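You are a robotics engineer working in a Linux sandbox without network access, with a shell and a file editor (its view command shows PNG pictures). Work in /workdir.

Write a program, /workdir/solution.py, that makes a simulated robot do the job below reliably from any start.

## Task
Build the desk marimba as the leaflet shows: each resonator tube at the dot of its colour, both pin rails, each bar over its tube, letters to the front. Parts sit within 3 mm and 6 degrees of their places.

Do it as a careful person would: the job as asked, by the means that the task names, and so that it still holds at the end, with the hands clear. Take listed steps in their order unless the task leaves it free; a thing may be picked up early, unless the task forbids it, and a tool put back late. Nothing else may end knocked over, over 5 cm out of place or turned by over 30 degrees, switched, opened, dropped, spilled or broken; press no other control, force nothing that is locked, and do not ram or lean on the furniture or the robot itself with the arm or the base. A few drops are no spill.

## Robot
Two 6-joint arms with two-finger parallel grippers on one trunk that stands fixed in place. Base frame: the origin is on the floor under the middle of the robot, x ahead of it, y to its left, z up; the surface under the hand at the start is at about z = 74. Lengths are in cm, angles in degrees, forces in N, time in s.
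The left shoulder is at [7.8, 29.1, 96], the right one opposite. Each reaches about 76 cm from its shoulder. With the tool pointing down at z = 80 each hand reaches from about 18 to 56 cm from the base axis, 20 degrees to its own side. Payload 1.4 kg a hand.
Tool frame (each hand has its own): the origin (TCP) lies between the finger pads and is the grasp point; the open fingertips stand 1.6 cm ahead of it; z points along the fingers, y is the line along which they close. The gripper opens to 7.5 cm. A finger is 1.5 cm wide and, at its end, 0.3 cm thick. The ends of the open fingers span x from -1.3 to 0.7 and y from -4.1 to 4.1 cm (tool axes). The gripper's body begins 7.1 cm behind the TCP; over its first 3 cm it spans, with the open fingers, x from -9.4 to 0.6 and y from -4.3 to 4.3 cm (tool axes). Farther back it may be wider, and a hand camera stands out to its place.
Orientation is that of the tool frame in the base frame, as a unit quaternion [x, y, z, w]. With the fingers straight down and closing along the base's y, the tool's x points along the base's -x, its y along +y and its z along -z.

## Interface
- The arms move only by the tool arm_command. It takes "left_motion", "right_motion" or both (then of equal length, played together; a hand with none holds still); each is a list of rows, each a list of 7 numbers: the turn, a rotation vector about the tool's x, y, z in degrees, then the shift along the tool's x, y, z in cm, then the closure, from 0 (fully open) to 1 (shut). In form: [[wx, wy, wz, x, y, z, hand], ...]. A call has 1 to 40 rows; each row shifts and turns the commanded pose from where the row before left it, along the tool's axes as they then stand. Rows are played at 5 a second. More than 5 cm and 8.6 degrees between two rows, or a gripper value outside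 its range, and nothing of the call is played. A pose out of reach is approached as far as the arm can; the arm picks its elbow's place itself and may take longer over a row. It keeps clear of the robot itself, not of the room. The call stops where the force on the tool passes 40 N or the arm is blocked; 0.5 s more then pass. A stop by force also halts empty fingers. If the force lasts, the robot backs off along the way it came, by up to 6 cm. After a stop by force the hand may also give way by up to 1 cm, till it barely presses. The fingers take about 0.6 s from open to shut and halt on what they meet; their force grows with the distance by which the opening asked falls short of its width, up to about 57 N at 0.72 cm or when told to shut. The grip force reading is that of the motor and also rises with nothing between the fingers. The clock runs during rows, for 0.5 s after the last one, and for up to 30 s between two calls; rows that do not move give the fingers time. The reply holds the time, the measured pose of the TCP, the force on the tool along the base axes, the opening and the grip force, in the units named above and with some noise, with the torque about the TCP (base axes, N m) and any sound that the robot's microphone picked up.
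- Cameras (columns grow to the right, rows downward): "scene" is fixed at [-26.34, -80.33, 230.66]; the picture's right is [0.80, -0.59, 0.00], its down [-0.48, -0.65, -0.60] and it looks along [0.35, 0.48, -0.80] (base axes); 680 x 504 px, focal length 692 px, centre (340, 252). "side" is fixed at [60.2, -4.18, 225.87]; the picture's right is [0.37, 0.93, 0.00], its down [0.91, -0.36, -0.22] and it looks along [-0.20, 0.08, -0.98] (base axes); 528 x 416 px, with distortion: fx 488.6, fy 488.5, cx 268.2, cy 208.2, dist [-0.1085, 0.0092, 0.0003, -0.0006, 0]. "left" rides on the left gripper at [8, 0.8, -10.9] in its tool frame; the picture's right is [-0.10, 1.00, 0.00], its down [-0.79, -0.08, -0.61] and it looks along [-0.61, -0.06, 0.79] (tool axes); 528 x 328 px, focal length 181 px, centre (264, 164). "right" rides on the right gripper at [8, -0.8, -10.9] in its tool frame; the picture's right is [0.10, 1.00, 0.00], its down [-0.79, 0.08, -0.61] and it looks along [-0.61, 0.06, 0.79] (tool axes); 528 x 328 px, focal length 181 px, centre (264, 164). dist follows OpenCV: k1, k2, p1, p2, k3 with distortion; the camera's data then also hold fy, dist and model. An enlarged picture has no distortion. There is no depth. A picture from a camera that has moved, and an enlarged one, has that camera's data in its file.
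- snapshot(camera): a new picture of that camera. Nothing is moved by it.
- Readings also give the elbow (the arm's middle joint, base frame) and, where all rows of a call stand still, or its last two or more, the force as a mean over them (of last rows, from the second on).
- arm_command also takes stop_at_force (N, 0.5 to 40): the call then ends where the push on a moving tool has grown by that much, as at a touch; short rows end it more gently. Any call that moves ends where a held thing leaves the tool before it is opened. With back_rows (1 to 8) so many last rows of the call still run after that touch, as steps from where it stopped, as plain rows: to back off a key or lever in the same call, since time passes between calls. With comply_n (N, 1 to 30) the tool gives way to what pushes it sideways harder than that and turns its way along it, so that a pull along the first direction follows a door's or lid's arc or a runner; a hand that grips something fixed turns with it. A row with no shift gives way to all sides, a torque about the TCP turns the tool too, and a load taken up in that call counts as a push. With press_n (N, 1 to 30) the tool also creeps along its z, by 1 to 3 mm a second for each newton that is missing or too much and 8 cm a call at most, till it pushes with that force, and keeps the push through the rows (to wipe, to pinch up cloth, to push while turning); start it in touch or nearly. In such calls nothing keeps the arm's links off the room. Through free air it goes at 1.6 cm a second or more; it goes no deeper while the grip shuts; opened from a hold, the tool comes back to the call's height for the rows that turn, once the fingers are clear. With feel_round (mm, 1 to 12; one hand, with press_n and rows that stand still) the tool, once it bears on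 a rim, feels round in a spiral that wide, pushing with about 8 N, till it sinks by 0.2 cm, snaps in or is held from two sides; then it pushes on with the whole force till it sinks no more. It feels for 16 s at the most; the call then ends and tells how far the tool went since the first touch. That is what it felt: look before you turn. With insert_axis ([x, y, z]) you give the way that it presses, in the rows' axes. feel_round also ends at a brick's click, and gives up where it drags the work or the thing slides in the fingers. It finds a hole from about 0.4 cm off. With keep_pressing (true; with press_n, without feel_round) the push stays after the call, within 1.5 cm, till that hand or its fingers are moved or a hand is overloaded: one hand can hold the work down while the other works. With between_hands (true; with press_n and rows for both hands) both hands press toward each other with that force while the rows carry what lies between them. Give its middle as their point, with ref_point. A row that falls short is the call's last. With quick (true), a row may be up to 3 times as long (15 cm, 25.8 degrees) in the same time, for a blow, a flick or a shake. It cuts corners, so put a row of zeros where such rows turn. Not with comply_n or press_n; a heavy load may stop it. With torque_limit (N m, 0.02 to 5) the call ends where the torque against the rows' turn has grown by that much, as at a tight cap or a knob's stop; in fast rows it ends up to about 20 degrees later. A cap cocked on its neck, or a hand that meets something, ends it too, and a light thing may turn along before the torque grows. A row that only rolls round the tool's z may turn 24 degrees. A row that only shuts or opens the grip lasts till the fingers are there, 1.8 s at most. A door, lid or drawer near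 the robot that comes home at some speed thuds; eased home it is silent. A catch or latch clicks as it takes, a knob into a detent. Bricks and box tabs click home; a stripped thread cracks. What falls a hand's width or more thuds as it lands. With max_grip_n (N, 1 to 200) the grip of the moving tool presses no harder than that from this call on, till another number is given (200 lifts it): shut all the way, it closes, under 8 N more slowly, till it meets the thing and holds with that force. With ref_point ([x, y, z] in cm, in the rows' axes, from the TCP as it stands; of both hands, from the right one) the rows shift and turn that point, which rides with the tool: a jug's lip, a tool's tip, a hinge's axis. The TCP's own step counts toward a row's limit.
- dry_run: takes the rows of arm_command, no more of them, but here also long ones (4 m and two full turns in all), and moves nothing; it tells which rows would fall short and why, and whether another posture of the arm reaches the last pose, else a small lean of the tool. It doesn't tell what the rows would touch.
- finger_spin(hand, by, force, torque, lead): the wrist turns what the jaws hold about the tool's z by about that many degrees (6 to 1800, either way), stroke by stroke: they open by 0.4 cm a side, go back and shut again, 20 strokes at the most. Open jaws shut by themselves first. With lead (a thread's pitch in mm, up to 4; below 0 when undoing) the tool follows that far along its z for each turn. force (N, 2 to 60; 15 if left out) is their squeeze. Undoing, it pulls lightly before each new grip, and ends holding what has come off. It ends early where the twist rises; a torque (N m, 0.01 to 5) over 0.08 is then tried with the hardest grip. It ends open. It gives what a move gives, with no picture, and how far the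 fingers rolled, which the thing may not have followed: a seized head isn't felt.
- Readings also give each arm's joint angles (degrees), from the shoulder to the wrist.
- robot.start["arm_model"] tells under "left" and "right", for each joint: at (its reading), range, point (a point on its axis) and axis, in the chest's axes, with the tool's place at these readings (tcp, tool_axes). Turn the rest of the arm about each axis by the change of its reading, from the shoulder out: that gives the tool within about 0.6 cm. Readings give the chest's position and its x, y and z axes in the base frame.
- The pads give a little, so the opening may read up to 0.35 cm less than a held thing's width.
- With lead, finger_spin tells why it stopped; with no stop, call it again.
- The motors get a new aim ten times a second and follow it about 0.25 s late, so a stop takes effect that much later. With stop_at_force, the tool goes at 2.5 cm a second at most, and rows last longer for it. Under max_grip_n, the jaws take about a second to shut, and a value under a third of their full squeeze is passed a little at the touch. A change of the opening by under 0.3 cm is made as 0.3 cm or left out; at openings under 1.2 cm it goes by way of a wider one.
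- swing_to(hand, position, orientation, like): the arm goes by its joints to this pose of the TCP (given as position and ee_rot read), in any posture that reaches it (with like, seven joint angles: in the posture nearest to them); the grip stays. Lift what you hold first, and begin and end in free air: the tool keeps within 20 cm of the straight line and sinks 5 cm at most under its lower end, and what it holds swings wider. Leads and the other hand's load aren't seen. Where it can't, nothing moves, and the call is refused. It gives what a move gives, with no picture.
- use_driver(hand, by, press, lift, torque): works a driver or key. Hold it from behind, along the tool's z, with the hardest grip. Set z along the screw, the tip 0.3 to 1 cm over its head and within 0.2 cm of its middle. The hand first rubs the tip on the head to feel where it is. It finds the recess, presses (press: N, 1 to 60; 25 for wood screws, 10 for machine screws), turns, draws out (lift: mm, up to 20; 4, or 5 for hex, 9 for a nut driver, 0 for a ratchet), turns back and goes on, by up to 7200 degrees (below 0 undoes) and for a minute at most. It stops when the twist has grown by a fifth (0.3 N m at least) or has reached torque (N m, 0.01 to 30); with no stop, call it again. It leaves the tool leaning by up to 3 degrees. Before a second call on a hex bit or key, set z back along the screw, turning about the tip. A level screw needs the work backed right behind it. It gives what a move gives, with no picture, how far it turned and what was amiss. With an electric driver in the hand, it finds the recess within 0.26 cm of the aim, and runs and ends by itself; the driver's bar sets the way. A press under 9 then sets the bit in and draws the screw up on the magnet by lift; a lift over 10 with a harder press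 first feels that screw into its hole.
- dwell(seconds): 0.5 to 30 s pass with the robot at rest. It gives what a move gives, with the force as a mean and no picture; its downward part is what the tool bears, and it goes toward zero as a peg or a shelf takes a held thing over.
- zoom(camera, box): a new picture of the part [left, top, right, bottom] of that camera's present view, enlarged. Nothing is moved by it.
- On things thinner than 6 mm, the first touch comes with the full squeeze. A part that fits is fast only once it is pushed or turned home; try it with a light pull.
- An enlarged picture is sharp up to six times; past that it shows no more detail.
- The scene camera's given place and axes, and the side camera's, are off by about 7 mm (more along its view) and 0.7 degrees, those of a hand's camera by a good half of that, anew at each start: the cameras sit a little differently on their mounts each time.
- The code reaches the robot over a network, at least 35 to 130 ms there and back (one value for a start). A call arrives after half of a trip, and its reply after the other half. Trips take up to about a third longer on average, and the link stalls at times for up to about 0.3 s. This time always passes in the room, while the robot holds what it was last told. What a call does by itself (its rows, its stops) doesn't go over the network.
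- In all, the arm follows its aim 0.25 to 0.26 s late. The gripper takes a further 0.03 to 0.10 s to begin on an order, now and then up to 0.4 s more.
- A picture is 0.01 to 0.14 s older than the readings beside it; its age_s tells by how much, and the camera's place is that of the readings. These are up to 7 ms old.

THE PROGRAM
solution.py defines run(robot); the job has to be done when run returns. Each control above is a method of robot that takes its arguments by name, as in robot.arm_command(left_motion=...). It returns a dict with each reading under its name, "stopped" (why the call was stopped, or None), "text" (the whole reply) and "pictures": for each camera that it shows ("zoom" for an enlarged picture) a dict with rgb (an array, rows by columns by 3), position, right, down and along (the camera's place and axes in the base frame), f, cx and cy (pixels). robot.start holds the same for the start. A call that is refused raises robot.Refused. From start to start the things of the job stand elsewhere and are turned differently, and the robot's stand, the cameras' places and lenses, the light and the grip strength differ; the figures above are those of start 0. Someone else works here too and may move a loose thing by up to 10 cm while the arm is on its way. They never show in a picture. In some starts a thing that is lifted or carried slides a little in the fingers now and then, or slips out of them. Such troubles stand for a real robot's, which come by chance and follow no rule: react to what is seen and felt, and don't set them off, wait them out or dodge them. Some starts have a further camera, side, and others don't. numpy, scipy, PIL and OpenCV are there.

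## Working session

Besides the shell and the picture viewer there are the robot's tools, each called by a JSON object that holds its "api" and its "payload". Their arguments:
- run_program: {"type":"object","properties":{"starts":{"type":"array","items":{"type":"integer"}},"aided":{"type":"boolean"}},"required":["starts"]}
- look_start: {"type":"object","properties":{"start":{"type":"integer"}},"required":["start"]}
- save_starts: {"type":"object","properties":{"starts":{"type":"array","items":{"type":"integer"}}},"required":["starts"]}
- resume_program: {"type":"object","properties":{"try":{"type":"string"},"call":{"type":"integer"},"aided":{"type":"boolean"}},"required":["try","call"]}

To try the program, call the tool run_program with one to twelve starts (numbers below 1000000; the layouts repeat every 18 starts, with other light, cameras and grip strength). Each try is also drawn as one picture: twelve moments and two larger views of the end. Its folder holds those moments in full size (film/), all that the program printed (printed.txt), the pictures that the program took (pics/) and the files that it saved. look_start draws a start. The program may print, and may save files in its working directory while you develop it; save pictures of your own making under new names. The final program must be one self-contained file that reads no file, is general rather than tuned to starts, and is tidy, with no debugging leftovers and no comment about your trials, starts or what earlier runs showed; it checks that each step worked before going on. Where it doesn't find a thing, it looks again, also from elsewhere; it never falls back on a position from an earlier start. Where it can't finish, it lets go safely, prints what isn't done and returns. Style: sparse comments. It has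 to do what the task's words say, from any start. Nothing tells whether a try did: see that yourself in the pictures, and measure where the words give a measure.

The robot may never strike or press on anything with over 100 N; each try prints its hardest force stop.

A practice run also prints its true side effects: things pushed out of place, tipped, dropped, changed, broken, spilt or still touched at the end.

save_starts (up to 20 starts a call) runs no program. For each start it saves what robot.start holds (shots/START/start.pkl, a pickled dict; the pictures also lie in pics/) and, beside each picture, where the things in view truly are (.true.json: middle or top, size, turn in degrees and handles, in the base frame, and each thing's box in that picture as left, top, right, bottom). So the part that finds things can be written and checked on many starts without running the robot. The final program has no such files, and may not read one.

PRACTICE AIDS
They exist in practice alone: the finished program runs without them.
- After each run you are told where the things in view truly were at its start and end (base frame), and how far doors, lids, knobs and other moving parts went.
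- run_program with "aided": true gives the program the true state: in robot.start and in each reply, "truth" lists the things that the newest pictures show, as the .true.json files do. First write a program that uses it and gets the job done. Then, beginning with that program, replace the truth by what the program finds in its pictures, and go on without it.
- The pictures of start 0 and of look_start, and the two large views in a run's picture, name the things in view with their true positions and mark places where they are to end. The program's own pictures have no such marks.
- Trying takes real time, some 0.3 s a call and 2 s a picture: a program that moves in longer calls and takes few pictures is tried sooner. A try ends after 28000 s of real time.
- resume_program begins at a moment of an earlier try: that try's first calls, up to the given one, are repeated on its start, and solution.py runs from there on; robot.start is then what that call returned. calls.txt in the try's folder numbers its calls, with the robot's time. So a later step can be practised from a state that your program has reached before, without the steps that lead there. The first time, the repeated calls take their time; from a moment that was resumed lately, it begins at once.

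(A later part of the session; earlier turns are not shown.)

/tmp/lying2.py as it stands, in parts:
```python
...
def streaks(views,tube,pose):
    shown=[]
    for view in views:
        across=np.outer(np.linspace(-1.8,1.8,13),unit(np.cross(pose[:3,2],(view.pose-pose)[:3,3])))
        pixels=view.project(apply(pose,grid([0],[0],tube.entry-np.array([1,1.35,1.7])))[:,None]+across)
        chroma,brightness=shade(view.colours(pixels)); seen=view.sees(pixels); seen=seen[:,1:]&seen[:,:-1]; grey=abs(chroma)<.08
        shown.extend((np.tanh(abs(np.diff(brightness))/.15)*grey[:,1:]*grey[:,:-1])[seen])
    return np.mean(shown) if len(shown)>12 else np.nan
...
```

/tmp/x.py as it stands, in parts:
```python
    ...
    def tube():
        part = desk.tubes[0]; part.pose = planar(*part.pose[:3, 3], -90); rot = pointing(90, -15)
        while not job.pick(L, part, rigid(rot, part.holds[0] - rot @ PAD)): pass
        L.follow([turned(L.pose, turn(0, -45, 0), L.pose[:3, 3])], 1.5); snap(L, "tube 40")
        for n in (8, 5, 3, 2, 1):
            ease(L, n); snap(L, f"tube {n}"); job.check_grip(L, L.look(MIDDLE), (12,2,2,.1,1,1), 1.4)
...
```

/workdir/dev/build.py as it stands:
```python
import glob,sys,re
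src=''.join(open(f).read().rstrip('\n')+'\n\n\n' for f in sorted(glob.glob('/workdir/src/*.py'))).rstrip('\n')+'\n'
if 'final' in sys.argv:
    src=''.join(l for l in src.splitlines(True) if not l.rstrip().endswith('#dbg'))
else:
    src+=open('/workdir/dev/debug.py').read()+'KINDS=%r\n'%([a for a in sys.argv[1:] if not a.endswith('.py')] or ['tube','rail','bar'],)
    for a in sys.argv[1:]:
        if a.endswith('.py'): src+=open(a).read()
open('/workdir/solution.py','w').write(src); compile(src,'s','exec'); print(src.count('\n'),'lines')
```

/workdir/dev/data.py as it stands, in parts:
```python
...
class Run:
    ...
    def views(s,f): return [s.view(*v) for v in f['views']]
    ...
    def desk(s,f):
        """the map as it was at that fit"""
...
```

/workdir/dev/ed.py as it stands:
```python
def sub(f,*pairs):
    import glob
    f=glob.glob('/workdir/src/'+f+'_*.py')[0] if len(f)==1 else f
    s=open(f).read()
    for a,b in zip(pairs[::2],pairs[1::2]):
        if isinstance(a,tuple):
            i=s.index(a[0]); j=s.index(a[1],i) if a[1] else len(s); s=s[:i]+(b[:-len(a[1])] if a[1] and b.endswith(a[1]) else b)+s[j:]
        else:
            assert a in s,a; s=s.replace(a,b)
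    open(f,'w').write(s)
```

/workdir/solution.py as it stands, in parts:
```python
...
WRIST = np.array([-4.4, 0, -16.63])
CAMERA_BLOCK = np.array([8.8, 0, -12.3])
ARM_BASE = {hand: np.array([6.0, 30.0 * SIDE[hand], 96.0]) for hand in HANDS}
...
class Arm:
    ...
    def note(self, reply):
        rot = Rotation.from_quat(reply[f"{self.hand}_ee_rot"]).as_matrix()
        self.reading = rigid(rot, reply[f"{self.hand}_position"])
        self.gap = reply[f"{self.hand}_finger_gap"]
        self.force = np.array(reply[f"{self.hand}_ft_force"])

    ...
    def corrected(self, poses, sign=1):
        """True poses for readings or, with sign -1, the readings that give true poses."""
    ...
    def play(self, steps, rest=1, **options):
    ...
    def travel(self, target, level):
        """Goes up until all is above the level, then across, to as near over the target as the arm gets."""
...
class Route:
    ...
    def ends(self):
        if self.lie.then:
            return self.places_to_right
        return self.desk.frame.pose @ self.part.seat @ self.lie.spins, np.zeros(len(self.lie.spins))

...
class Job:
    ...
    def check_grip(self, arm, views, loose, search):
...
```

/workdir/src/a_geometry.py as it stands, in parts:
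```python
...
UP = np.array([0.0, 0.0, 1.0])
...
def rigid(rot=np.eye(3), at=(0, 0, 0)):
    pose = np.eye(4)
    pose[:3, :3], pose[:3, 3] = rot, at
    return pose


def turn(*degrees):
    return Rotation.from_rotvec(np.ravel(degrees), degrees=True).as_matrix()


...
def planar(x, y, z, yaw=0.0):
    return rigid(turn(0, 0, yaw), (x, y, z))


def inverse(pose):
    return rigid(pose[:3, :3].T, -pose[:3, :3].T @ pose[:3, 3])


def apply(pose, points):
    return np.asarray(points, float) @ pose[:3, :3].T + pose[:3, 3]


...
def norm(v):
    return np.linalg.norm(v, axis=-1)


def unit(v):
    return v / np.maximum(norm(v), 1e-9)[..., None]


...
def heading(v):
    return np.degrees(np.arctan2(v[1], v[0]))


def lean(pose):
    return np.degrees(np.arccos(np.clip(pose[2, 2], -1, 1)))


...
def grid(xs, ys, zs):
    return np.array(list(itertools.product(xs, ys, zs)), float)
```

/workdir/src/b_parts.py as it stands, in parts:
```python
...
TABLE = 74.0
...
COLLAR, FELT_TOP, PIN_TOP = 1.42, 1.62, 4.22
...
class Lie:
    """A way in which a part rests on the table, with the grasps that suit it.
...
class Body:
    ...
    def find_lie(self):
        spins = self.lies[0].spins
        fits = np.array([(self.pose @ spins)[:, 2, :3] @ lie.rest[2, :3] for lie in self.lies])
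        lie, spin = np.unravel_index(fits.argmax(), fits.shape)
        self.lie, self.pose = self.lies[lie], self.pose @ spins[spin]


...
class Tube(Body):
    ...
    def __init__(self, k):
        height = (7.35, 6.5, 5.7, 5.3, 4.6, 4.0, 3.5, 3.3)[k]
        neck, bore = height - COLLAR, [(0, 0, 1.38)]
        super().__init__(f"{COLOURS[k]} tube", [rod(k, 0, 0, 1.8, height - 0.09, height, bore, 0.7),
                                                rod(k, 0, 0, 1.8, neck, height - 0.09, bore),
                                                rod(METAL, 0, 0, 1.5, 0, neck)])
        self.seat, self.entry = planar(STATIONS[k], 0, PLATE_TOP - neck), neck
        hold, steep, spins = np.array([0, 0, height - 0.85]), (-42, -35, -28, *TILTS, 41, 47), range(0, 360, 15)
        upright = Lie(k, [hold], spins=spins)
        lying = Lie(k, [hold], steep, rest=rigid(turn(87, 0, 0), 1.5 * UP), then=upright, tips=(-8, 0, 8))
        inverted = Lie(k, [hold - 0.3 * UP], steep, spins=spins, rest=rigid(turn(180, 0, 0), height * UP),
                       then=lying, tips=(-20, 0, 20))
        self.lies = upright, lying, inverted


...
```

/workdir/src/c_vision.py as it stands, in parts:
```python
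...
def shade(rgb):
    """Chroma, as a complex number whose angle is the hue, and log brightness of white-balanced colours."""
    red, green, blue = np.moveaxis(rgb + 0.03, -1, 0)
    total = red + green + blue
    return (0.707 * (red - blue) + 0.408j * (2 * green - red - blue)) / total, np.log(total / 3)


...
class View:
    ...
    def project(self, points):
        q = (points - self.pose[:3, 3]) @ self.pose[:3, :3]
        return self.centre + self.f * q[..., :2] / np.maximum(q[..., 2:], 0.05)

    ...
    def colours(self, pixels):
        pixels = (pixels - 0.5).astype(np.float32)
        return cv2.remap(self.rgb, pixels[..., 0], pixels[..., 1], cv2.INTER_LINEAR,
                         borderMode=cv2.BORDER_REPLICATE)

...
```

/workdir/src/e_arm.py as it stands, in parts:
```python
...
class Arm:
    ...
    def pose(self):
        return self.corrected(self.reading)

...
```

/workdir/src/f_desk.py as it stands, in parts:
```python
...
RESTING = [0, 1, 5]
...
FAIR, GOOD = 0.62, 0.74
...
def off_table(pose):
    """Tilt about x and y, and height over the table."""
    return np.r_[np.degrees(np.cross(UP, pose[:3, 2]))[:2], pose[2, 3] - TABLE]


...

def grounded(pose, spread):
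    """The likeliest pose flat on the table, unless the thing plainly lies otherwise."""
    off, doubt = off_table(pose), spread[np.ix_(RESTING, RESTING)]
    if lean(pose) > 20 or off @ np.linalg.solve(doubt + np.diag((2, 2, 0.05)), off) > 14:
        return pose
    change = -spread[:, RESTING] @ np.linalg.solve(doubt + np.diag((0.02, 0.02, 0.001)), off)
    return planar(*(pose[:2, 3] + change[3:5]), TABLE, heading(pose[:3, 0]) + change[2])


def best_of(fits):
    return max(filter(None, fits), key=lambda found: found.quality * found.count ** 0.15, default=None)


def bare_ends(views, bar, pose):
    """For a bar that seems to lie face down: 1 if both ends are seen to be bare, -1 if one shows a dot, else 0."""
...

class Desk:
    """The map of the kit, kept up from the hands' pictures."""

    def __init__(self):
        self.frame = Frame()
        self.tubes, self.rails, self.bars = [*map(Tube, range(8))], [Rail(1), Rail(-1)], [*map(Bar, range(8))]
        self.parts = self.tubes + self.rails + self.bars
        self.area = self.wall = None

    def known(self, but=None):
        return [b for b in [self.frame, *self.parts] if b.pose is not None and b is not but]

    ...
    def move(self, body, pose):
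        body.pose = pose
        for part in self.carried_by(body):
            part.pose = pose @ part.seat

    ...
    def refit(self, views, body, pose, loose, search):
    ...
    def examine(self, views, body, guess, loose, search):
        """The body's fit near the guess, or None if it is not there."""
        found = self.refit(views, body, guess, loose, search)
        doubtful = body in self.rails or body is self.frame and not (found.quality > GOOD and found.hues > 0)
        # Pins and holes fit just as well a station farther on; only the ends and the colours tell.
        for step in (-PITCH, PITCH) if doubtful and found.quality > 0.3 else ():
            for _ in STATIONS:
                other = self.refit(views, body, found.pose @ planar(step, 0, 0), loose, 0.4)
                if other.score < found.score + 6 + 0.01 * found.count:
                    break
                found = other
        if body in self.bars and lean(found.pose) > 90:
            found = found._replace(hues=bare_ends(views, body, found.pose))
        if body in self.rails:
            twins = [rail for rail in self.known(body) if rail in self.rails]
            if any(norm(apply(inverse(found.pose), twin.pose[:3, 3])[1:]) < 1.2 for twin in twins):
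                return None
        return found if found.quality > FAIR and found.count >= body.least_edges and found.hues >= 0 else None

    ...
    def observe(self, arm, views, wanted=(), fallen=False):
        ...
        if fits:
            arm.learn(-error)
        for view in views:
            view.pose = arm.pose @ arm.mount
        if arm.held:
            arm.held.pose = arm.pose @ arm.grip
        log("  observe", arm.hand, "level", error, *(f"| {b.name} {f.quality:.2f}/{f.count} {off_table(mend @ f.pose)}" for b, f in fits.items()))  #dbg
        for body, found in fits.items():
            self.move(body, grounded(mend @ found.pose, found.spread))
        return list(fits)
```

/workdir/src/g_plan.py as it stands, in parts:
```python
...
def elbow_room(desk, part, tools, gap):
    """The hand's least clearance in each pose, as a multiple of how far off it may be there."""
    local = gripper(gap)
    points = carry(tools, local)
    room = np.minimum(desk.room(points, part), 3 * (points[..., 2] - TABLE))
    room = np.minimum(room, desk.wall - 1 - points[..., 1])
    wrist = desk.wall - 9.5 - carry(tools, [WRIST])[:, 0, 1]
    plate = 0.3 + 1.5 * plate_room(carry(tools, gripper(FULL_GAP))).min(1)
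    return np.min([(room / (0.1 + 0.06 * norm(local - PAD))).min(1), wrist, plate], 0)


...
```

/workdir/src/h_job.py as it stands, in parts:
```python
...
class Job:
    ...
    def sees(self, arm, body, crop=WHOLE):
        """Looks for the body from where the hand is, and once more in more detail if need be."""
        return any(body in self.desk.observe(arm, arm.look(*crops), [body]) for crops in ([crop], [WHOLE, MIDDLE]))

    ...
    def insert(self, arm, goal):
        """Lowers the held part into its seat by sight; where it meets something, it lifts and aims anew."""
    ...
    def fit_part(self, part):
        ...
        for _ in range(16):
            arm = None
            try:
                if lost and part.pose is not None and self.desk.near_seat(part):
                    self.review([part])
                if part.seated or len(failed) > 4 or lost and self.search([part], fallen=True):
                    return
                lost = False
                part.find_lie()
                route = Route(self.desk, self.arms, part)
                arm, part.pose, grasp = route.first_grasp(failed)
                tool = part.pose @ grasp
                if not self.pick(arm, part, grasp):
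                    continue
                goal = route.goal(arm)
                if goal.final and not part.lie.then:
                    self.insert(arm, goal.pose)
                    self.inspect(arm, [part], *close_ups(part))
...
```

View /tmp/a.png

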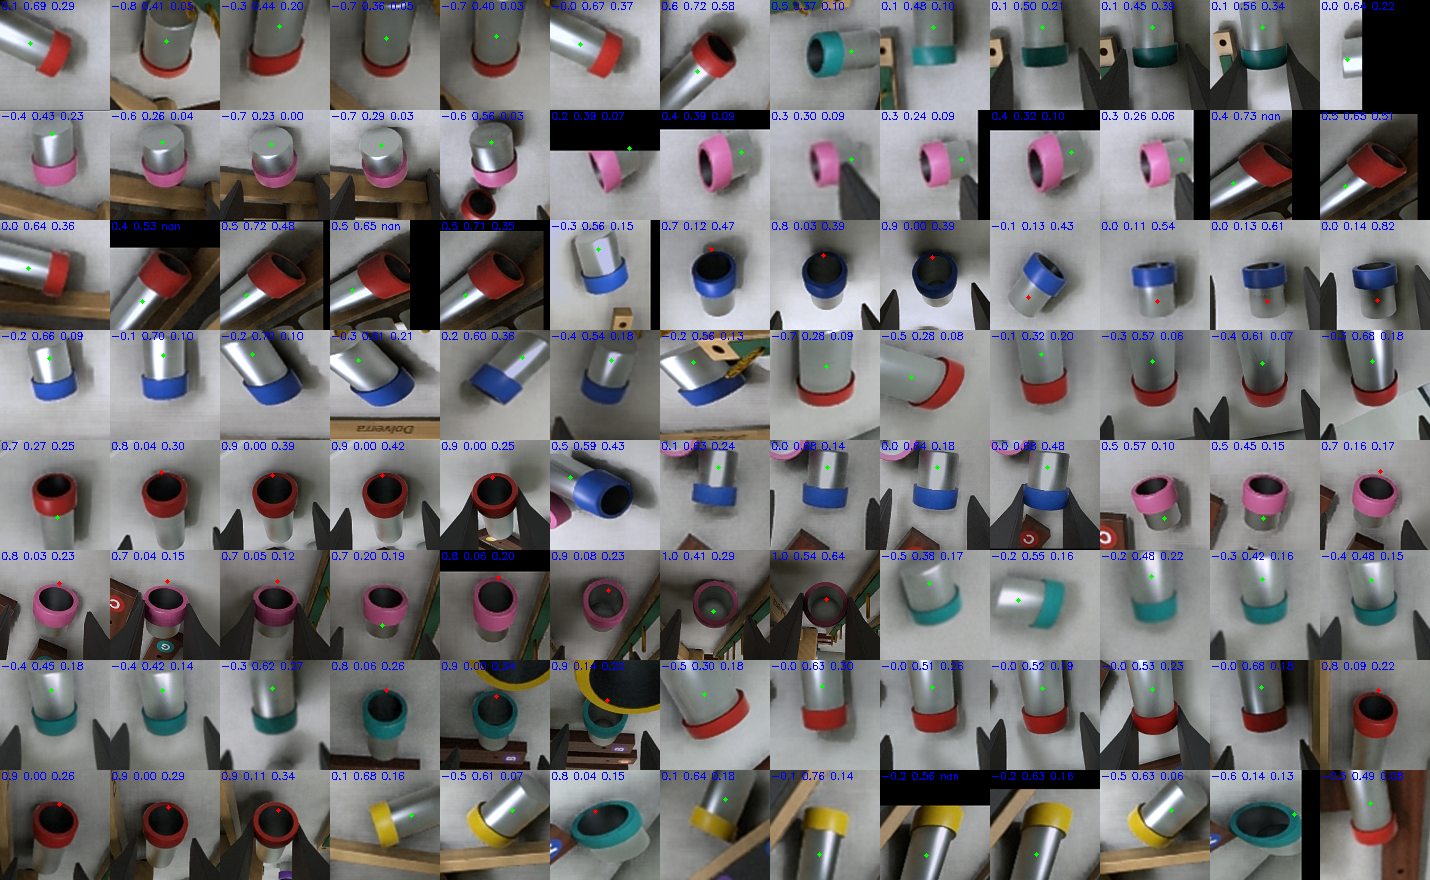

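```bash
cd /workdir; python3 - <<'E'
import sys; sys.path.insert(0,'/workdir/dev')
from ed import sub
sub('b','''        lying = Lie(k, [hold], steep, rest=rigid(turn(87, 0, 0), 1.5 * UP), then=upright, tips=(-8, 0, 8))
''','''        lying = Lie(k, [hold], steep, rest=rigid(turn(heading((0.3, neck)), 0, 0), 1.5 * UP),
                    then=upright, tips=(-8, 0, 8))
''','''        lie, spin = np.unravel_index(fits.argmax(), fits.shape)''','''        lie, spin = np.unravel_index(fits.round(6).argmax(), fits.shape)''')
sub('g','''    room = np.minimum(desk.room(points, part), 3 * (points[..., 2] - TABLE))
    room = np.minimum(room, desk.wall - 1 - points[..., 1])
''','''    table = 3 * (points[..., 2] - TABLE) - 0.6 * np.maximum(norm(local) - 3, 0)
    room = np.min([desk.room(points, part), table, desk.wall - 1 - points[..., 1]], 0)
''')
sub('f',('def grounded','def best_of'),'''def grounded(pose, spread, rest=np.eye(4)):
    """The likeliest pose at rest on the table, unless the thing plainly lies higher or otherwise."""
    base, lever = pose @ inverse(rest), np.eye(6)
    lever[3:, :3] = np.radians(np.cross(np.eye(3), (base - pose)[:3, 3])).T
    spread = lever @ spread @ lever.T
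    off, doubt = off_table(base), spread[np.ix_(RESTING, RESTING)]
    if lean(base) > 20 or off[2] > -0.3 and off @ np.linalg.solve(doubt + np.diag((2, 2, 0.05)), off) > 14:
        return pose
    change = -spread[:, RESTING] @ np.linalg.solve(doubt + np.diag((0.02, 0.02, 0.001)), off)
    return planar(*(base[:2, 3] + change[3:5]), TABLE, heading(base[:3, 0]) + change[2]) @ rest


''','''class Desk:''','''def streaks(views, tube, pose):
    """How streaky, like bare metal, the pictures are where the body of a tube seen from its side would be."""
    middles, shown = apply(pose, grid([0], [0], tube.entry - np.array([1, 1.35, 1.7]))), []
    for view in views:
        across = unit(np.cross(pose[:3, 2], (view.pose - pose)[:3, 3]))
        pixels = view.project(middles[:, None] + np.outer(np.linspace(-1.8, 1.8, 13), across))
        (chroma, brightness), seen = shade(view.colours(pixels)), view.sees(pixels)
        grey = np.maximum(abs(chroma[:, 1:]), abs(chroma[:, :-1])) < 0.08
        shown.extend((grey * np.tanh(abs(np.diff(brightness)) / 0.15))[seen[:, 1:] & seen[:, :-1]])
    return (sum(shown) + 2) / (len(shown) + 8)


class Desk:''',
('''        if body in self.bars and lean(found.pose) > 90:''','''        return found if found.quality > FAIR'''),
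'''        to_eye = unit((views[0].pose - found.pose)[:3, 3])
        if body in self.tubes and 45 < lean(found.pose) < 135 and abs(found.pose[:3, 2] @ to_eye) < 0.4:
            flipped = found.pose @ rigid(turn(180, 0, 0), (2 * body.entry + COLLAR) * UP)
            if streaks(views, body, flipped) > 1.3 * streaks(views, body, found.pose):
                found = self.refit(views, body, flipped, loose, 0.4)
        if body in self.bars and lean(found.pose) > 90:
            found = found._replace(hues=bare_ends(views, body, found.pose) if found.quality > GOOD else -1)
        for twin in self.known(body) if body in self.rails or lean(found.pose) > 90 else ():
            middle = apply(inverse(found.pose), twin.centre)
            if type(twin) is type(body) and norm(middle - np.clip(middle, body.low, body.high)) < 0.4:
                return None
''','''            self.move(body, grounded(mend @ found.pose, found.spread))
''','''            body.pose = mend @ found.pose
            body.find_lie()
            self.move(body, grounded(body.pose, found.spread, body.lie.rest))
''')
sub('h','''                part.find_lie()
''','')
E
python3 dev/build.py; dev/lg 17_3 86 130 170 | grep -v "missed\|observe\|grip"; dev/lg 17_12 1475 1560 170 | grep "plan\|dest\|put\|!!"
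```

```text
1660 lines
86 plan red tube 1 left (26.4 62.9 76.0 y72 t18 r-3) total 11.7 here .4 end inf
87 travel left (26.4 62.9 89.0 y72 t18 r-3) off [.07 -.44 -.2] [58. 25. 96. 46. 3. -13.]
88 pick 4.0 off [.3 -.95 -10.94] [-.37 -2.69 -1.65] change [1.15 -.78 -.37] [.02 -1.54 -.33]
90 pick 1.7 off [-.14 .04 -1.95] [-.47 1.13 -.32] change [1.01 -.65 -.85] [-.09 -.38 -.91]
92 pick 1.7 off [-.2 -.26 .24] [.15 .98 -.08] change [1.19 -.59 -1.06] [.1 .23 -.98]
93 at [.07 -.14 -.02] [-.3 -.4 .3]
94 gap 3.37 [. -.5 2.7]
96 destination direct inf best 2.6
97 travel left (23.5 58.9 90.3 y150 t20 r0) off [.19 -.02 .19] [56. 20. 98. 66. 20. -95.]
101 put (28.8 55.8 75.8 y-108 t12 r87) [-.5 -.8 4.6]
104 plan red tube 1 left (22.5 59.3 76.9 y-29 t20 r0) total 3.7 here .9 end 2.8
105 travel left (22.5 59.3 88.9 y-29 t20 r0) off [-.27 -.04 .2] [63. 21. 100. 64. -18. 91.]
106 pick 4.0 off [1.79 -.76 -10.52] [-.56 -1.51 -.05] change [-1.54 .03 .77] [-.83 -1.63 -.68]
108 pick 1.7 off [.03 -.28 -2.82] [.73 .76 -.62] change [-1.59 -.02 .89] [-.47 -.9 -.34]
110 pick 1.7 off [-.36 .18 .28] [-.08 .99 -.14] change [-1.45 -.01 .84] [-.43 -.95 -.26]
112 pick 1.7 off [-.24 .18 .3] [-.15 .27 -.35] change [-1.31 .02 .79] [-.58 -1.32 -.73]
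114 at [.06 .12 .14] [-.5 -1.5 1.5]
115 gap 3.35 [-.7 -1.4 2.]
117 destination direct .5 best 2.6
118 TEXT left hand out of reach, approached as far as the arm can: row 25 (row 25: the arm would meet the robot's body; short by 1.0 cm and 7.0 degrees)
118 travel left (21.5 38.7 94.1 y120 t-67 r-0) off [-7.36 -2.33 .53] [83. 19. 130. 87. -28. 7.]
123 TEXT the left forearm leant on something, up to 12 N
123 put (32.4 43.5 74.5 y30 t-0 r-0) [-1. -.7 3.1]
124 TEXT the left forearm leant on something, up to 13 N
125 TEXT the left forearm leant on something, up to 13 N
127 TEXT left hand out of reach, approached as far as the arm can: row 10 (row 10: the arm would meet the robot's body; short by .9 cm and 3.0 degrees)
127 travel left (26.0 38.0 98.0 y-0 t-0 r0) off [-10.98 -3.26 -3.65] [79. 21. 133. 87. -26. -9.]
128 TEXT left hand out of reach, approached as far as the arm can: row 2 (row 2: joint 4 at its end (1 is at the shoulder); short by .5 cm and 4.0 degrees)
128 !! While looking round: the left arm fell short
129 TEXT left hand out of reach, approached as far as the arm can: row 1 (row 1: the arm would meet the robot's body; short by 1.1 cm and .0 degrees)
129 travel left (26.0 38.0 98.0 y-0 t-0 r0) off [-11.19 -3.69 -3.54] [74. 18. 132. 87. -25. -4.]
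130 TEXT left hand out of reach, approached as far as the arm can: row 2 (row 2: joint 4 at its end (1 is at the shoulder); short by .6 cm and 4.0 degrees)
130 !! red tube: the left arm fell short
130 ===== red tube FAILED
130 ===== orange tube
130 plan orange tube 0 left (27.3 -14.7 80.7 y-69 t20 r0) total 1.6 here .6 end 1.1
1475 plan orange bar 0 left (46.0 23.7 76.0 y-7 t10 r0) total 4.4 here 3.7 end .6
1481 plan orange bar 0 left (43.5 24.0 76.0 y-8 t10 r0) total 6.2 here 5.3 end 1.0
1492 destination direct -1.0 best .6
1520 plan orange bar 0 left (47.6 9.9 86.2 y5 t21 r0) total 1.2 here .6 end .6
1530 destination direct -1.4 best .6
1558 plan orange bar 0 left (47.6 10.3 86.2 y4 t21 r0) total 1.2 here .6 end .6
```

```bash
cd /workdir; python3 - <<'E'
import sys; sys.path.insert(0,'/workdir/dev')
from ed import sub
sub('d','''    camera = poses[..., :2, 3] + poses[..., :2, :3] @ CAMERA_BLOCK
    return np.minimum(joints, 5 * np.minimum(slack, norm(camera - ARM_BASE[hand][:2]) - 9))
''','''    tip = poses[..., :2, 3] - ARM_BASE[hand][:2]
    apart = np.minimum(norm(tip) - 11, norm(tip + poses[..., :2, :3] @ CAMERA_BLOCK) - 9)
    return np.minimum(joints, 5 * np.minimum(slack, apart))
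''')
sub('g','(ends[:, None] @ tools)[live], 3))','(ends[:, None] @ tools)[live], 9))')
sub('e','''        out = unit((pose[:3, 3] - ARM_BASE[self.hand]) * (1, 1, 0))''','''        out = unit((apply(pose, WRIST) - ARM_BASE[self.hand]) * (1, 1, 0))''',
'''            if reply["stopped"]:
                raise''','''            if reply["stopped"] and "stop_at_force" in options:
                return
            if reply["stopped"]:
                raise''',
'def follow(self, poses, pace=3.2):','def follow(self, poses, pace=3.2, **options):','        self.play(steps)\n','        self.play(steps, **options)\n',
'''    def open_to(self''','''    def swing_home(self):
        aim = self.corrected(self.home, -1)
        self.note(self.robot.swing_to(hand=self.hand, position=aim[:3, 3].tolist(),
                                      orientation=Rotation.from_matrix(aim[:3, :3]).as_quat().tolist()))

    def open_to(self''')
sub('h','''            arm.travel(arm.home, self.desk.ceiling)
''','''            try:
                arm.travel(arm.home, self.desk.ceiling)
            except Setback:
                if arm.pose[2, 3] < self.desk.ceiling:
                    raise
                arm.swing_home()
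''','''            self.check_grip(arm, views, (6, 2, 2, 0.1, 0.5, 0.5), 0.8)
''','''            guard = {} if self.check_grip(arm, views, (6, 2, 2, 0.1, 0.5, 0.5), 0.8) else {"stop_at_force": 15}
''','arm.follow(down, 0.8 + height)','arm.follow(down, 0.8 + height, **guard)')
E
python3 dev/build.py; (timeout 250 python3 dev/plansim.py 6 4 6 7 11 > /tmp/p1.txt 2>&1; timeout 100 python3 dev/plansim.py fall bar 1 0 3 >> /tmp/p1.txt 2>&1 ) & (timeout 170 python3 dev/plansim.py fall tube 2 3 6;  timeout 100 python3 dev/plansim.py fall rail 1 0 3 12) > /tmp/p2.txt 2>&1; wait; cat /tmp/p1.txt /tmp/p2.txt | cut -c1-200; python3 -m pyflakes solution.py 2>/dev/null | head
```

```text
1673 lines
4 moves 19 5s yelT l[(18 35 79 y2 t-20) c7>(41 14 83 y-97 t-20) c4]
6 moves 22 14s purT l[(18 35 77 y-9 t-20) c6>(41 -4 83 y53 t-20) c5]
7 moves 18 6s purB l[(38 23 76 y-1 t10 r-8) c3>(37 -9 85 y0 t10 r-8) c22]
11 moves 19 6s purT l[(19 25 77 y22 t-20) c0>(42 -9 83 y63 t-20) c7]
0 purple bar 1 n 1 worst 5 2s  l[(43 34 75 y-1 t-20) c5>(29 -19 87 y-75 t-92) c0 tip72] 
3 purple bar 1 n 1 worst 2 1s  l[(36 37 75 y2 t34) c1>(24 17 88 y75 t106) c2 tip72] 
3 red tube 1 n 2 worst 1 3s  l[(22 56 76 y82 t10) c0>(39 13 76 y-90 t10) c1 tip0] l[(39 13 76 y-90 t-20) c0>(39 8 81 y-45 t59) c0 tip8] 
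3 purple tube 1 n 1 worst 0 2s  l[(23 46 76 y96 t-35) c0>(38 8 77 y-45 t47) c0 tip0] 
6 green tube 1 n 2 worst 1 6s  r[(25 -36 76 y-25 t-0) c1>(33 6 76 y60 t-0) c1 tip0] r[(33 6 76 y60 t34) c1>(25 -25 79 y-45 t-44) c0 tip8] 
6 teal tube 2 n 2 worst 1 3s  l[(20 51 76 y7 t41) c1>(31 20 77 y-75 t-34) c0 tip20] l[(31 20 76 y-75 t41) c1>(32 11 78 y75 t-44) c1 tip0] 
0 rear rail 1 n 2 worst 5 3s  l[(17 10 76 y-1 t-10) c5>(22 37 76 y-0 t-10) c0 tip0] l[(21 45 76 y-0 t27) c5>(23 15 78 y15 t-45) c1 tip18] 
3 front rail 1 n 1 worst 2 1s  l[(26 12 76 y-2 t-20) c2>(36 14 78 y-0 t52) c2 tip18] 
12 front rail 1 n 1 worst 2 1s  l[(28 4 76 y9 t-20) c2>(36 -11 78 y-0 t52) c2 tip18] 
```

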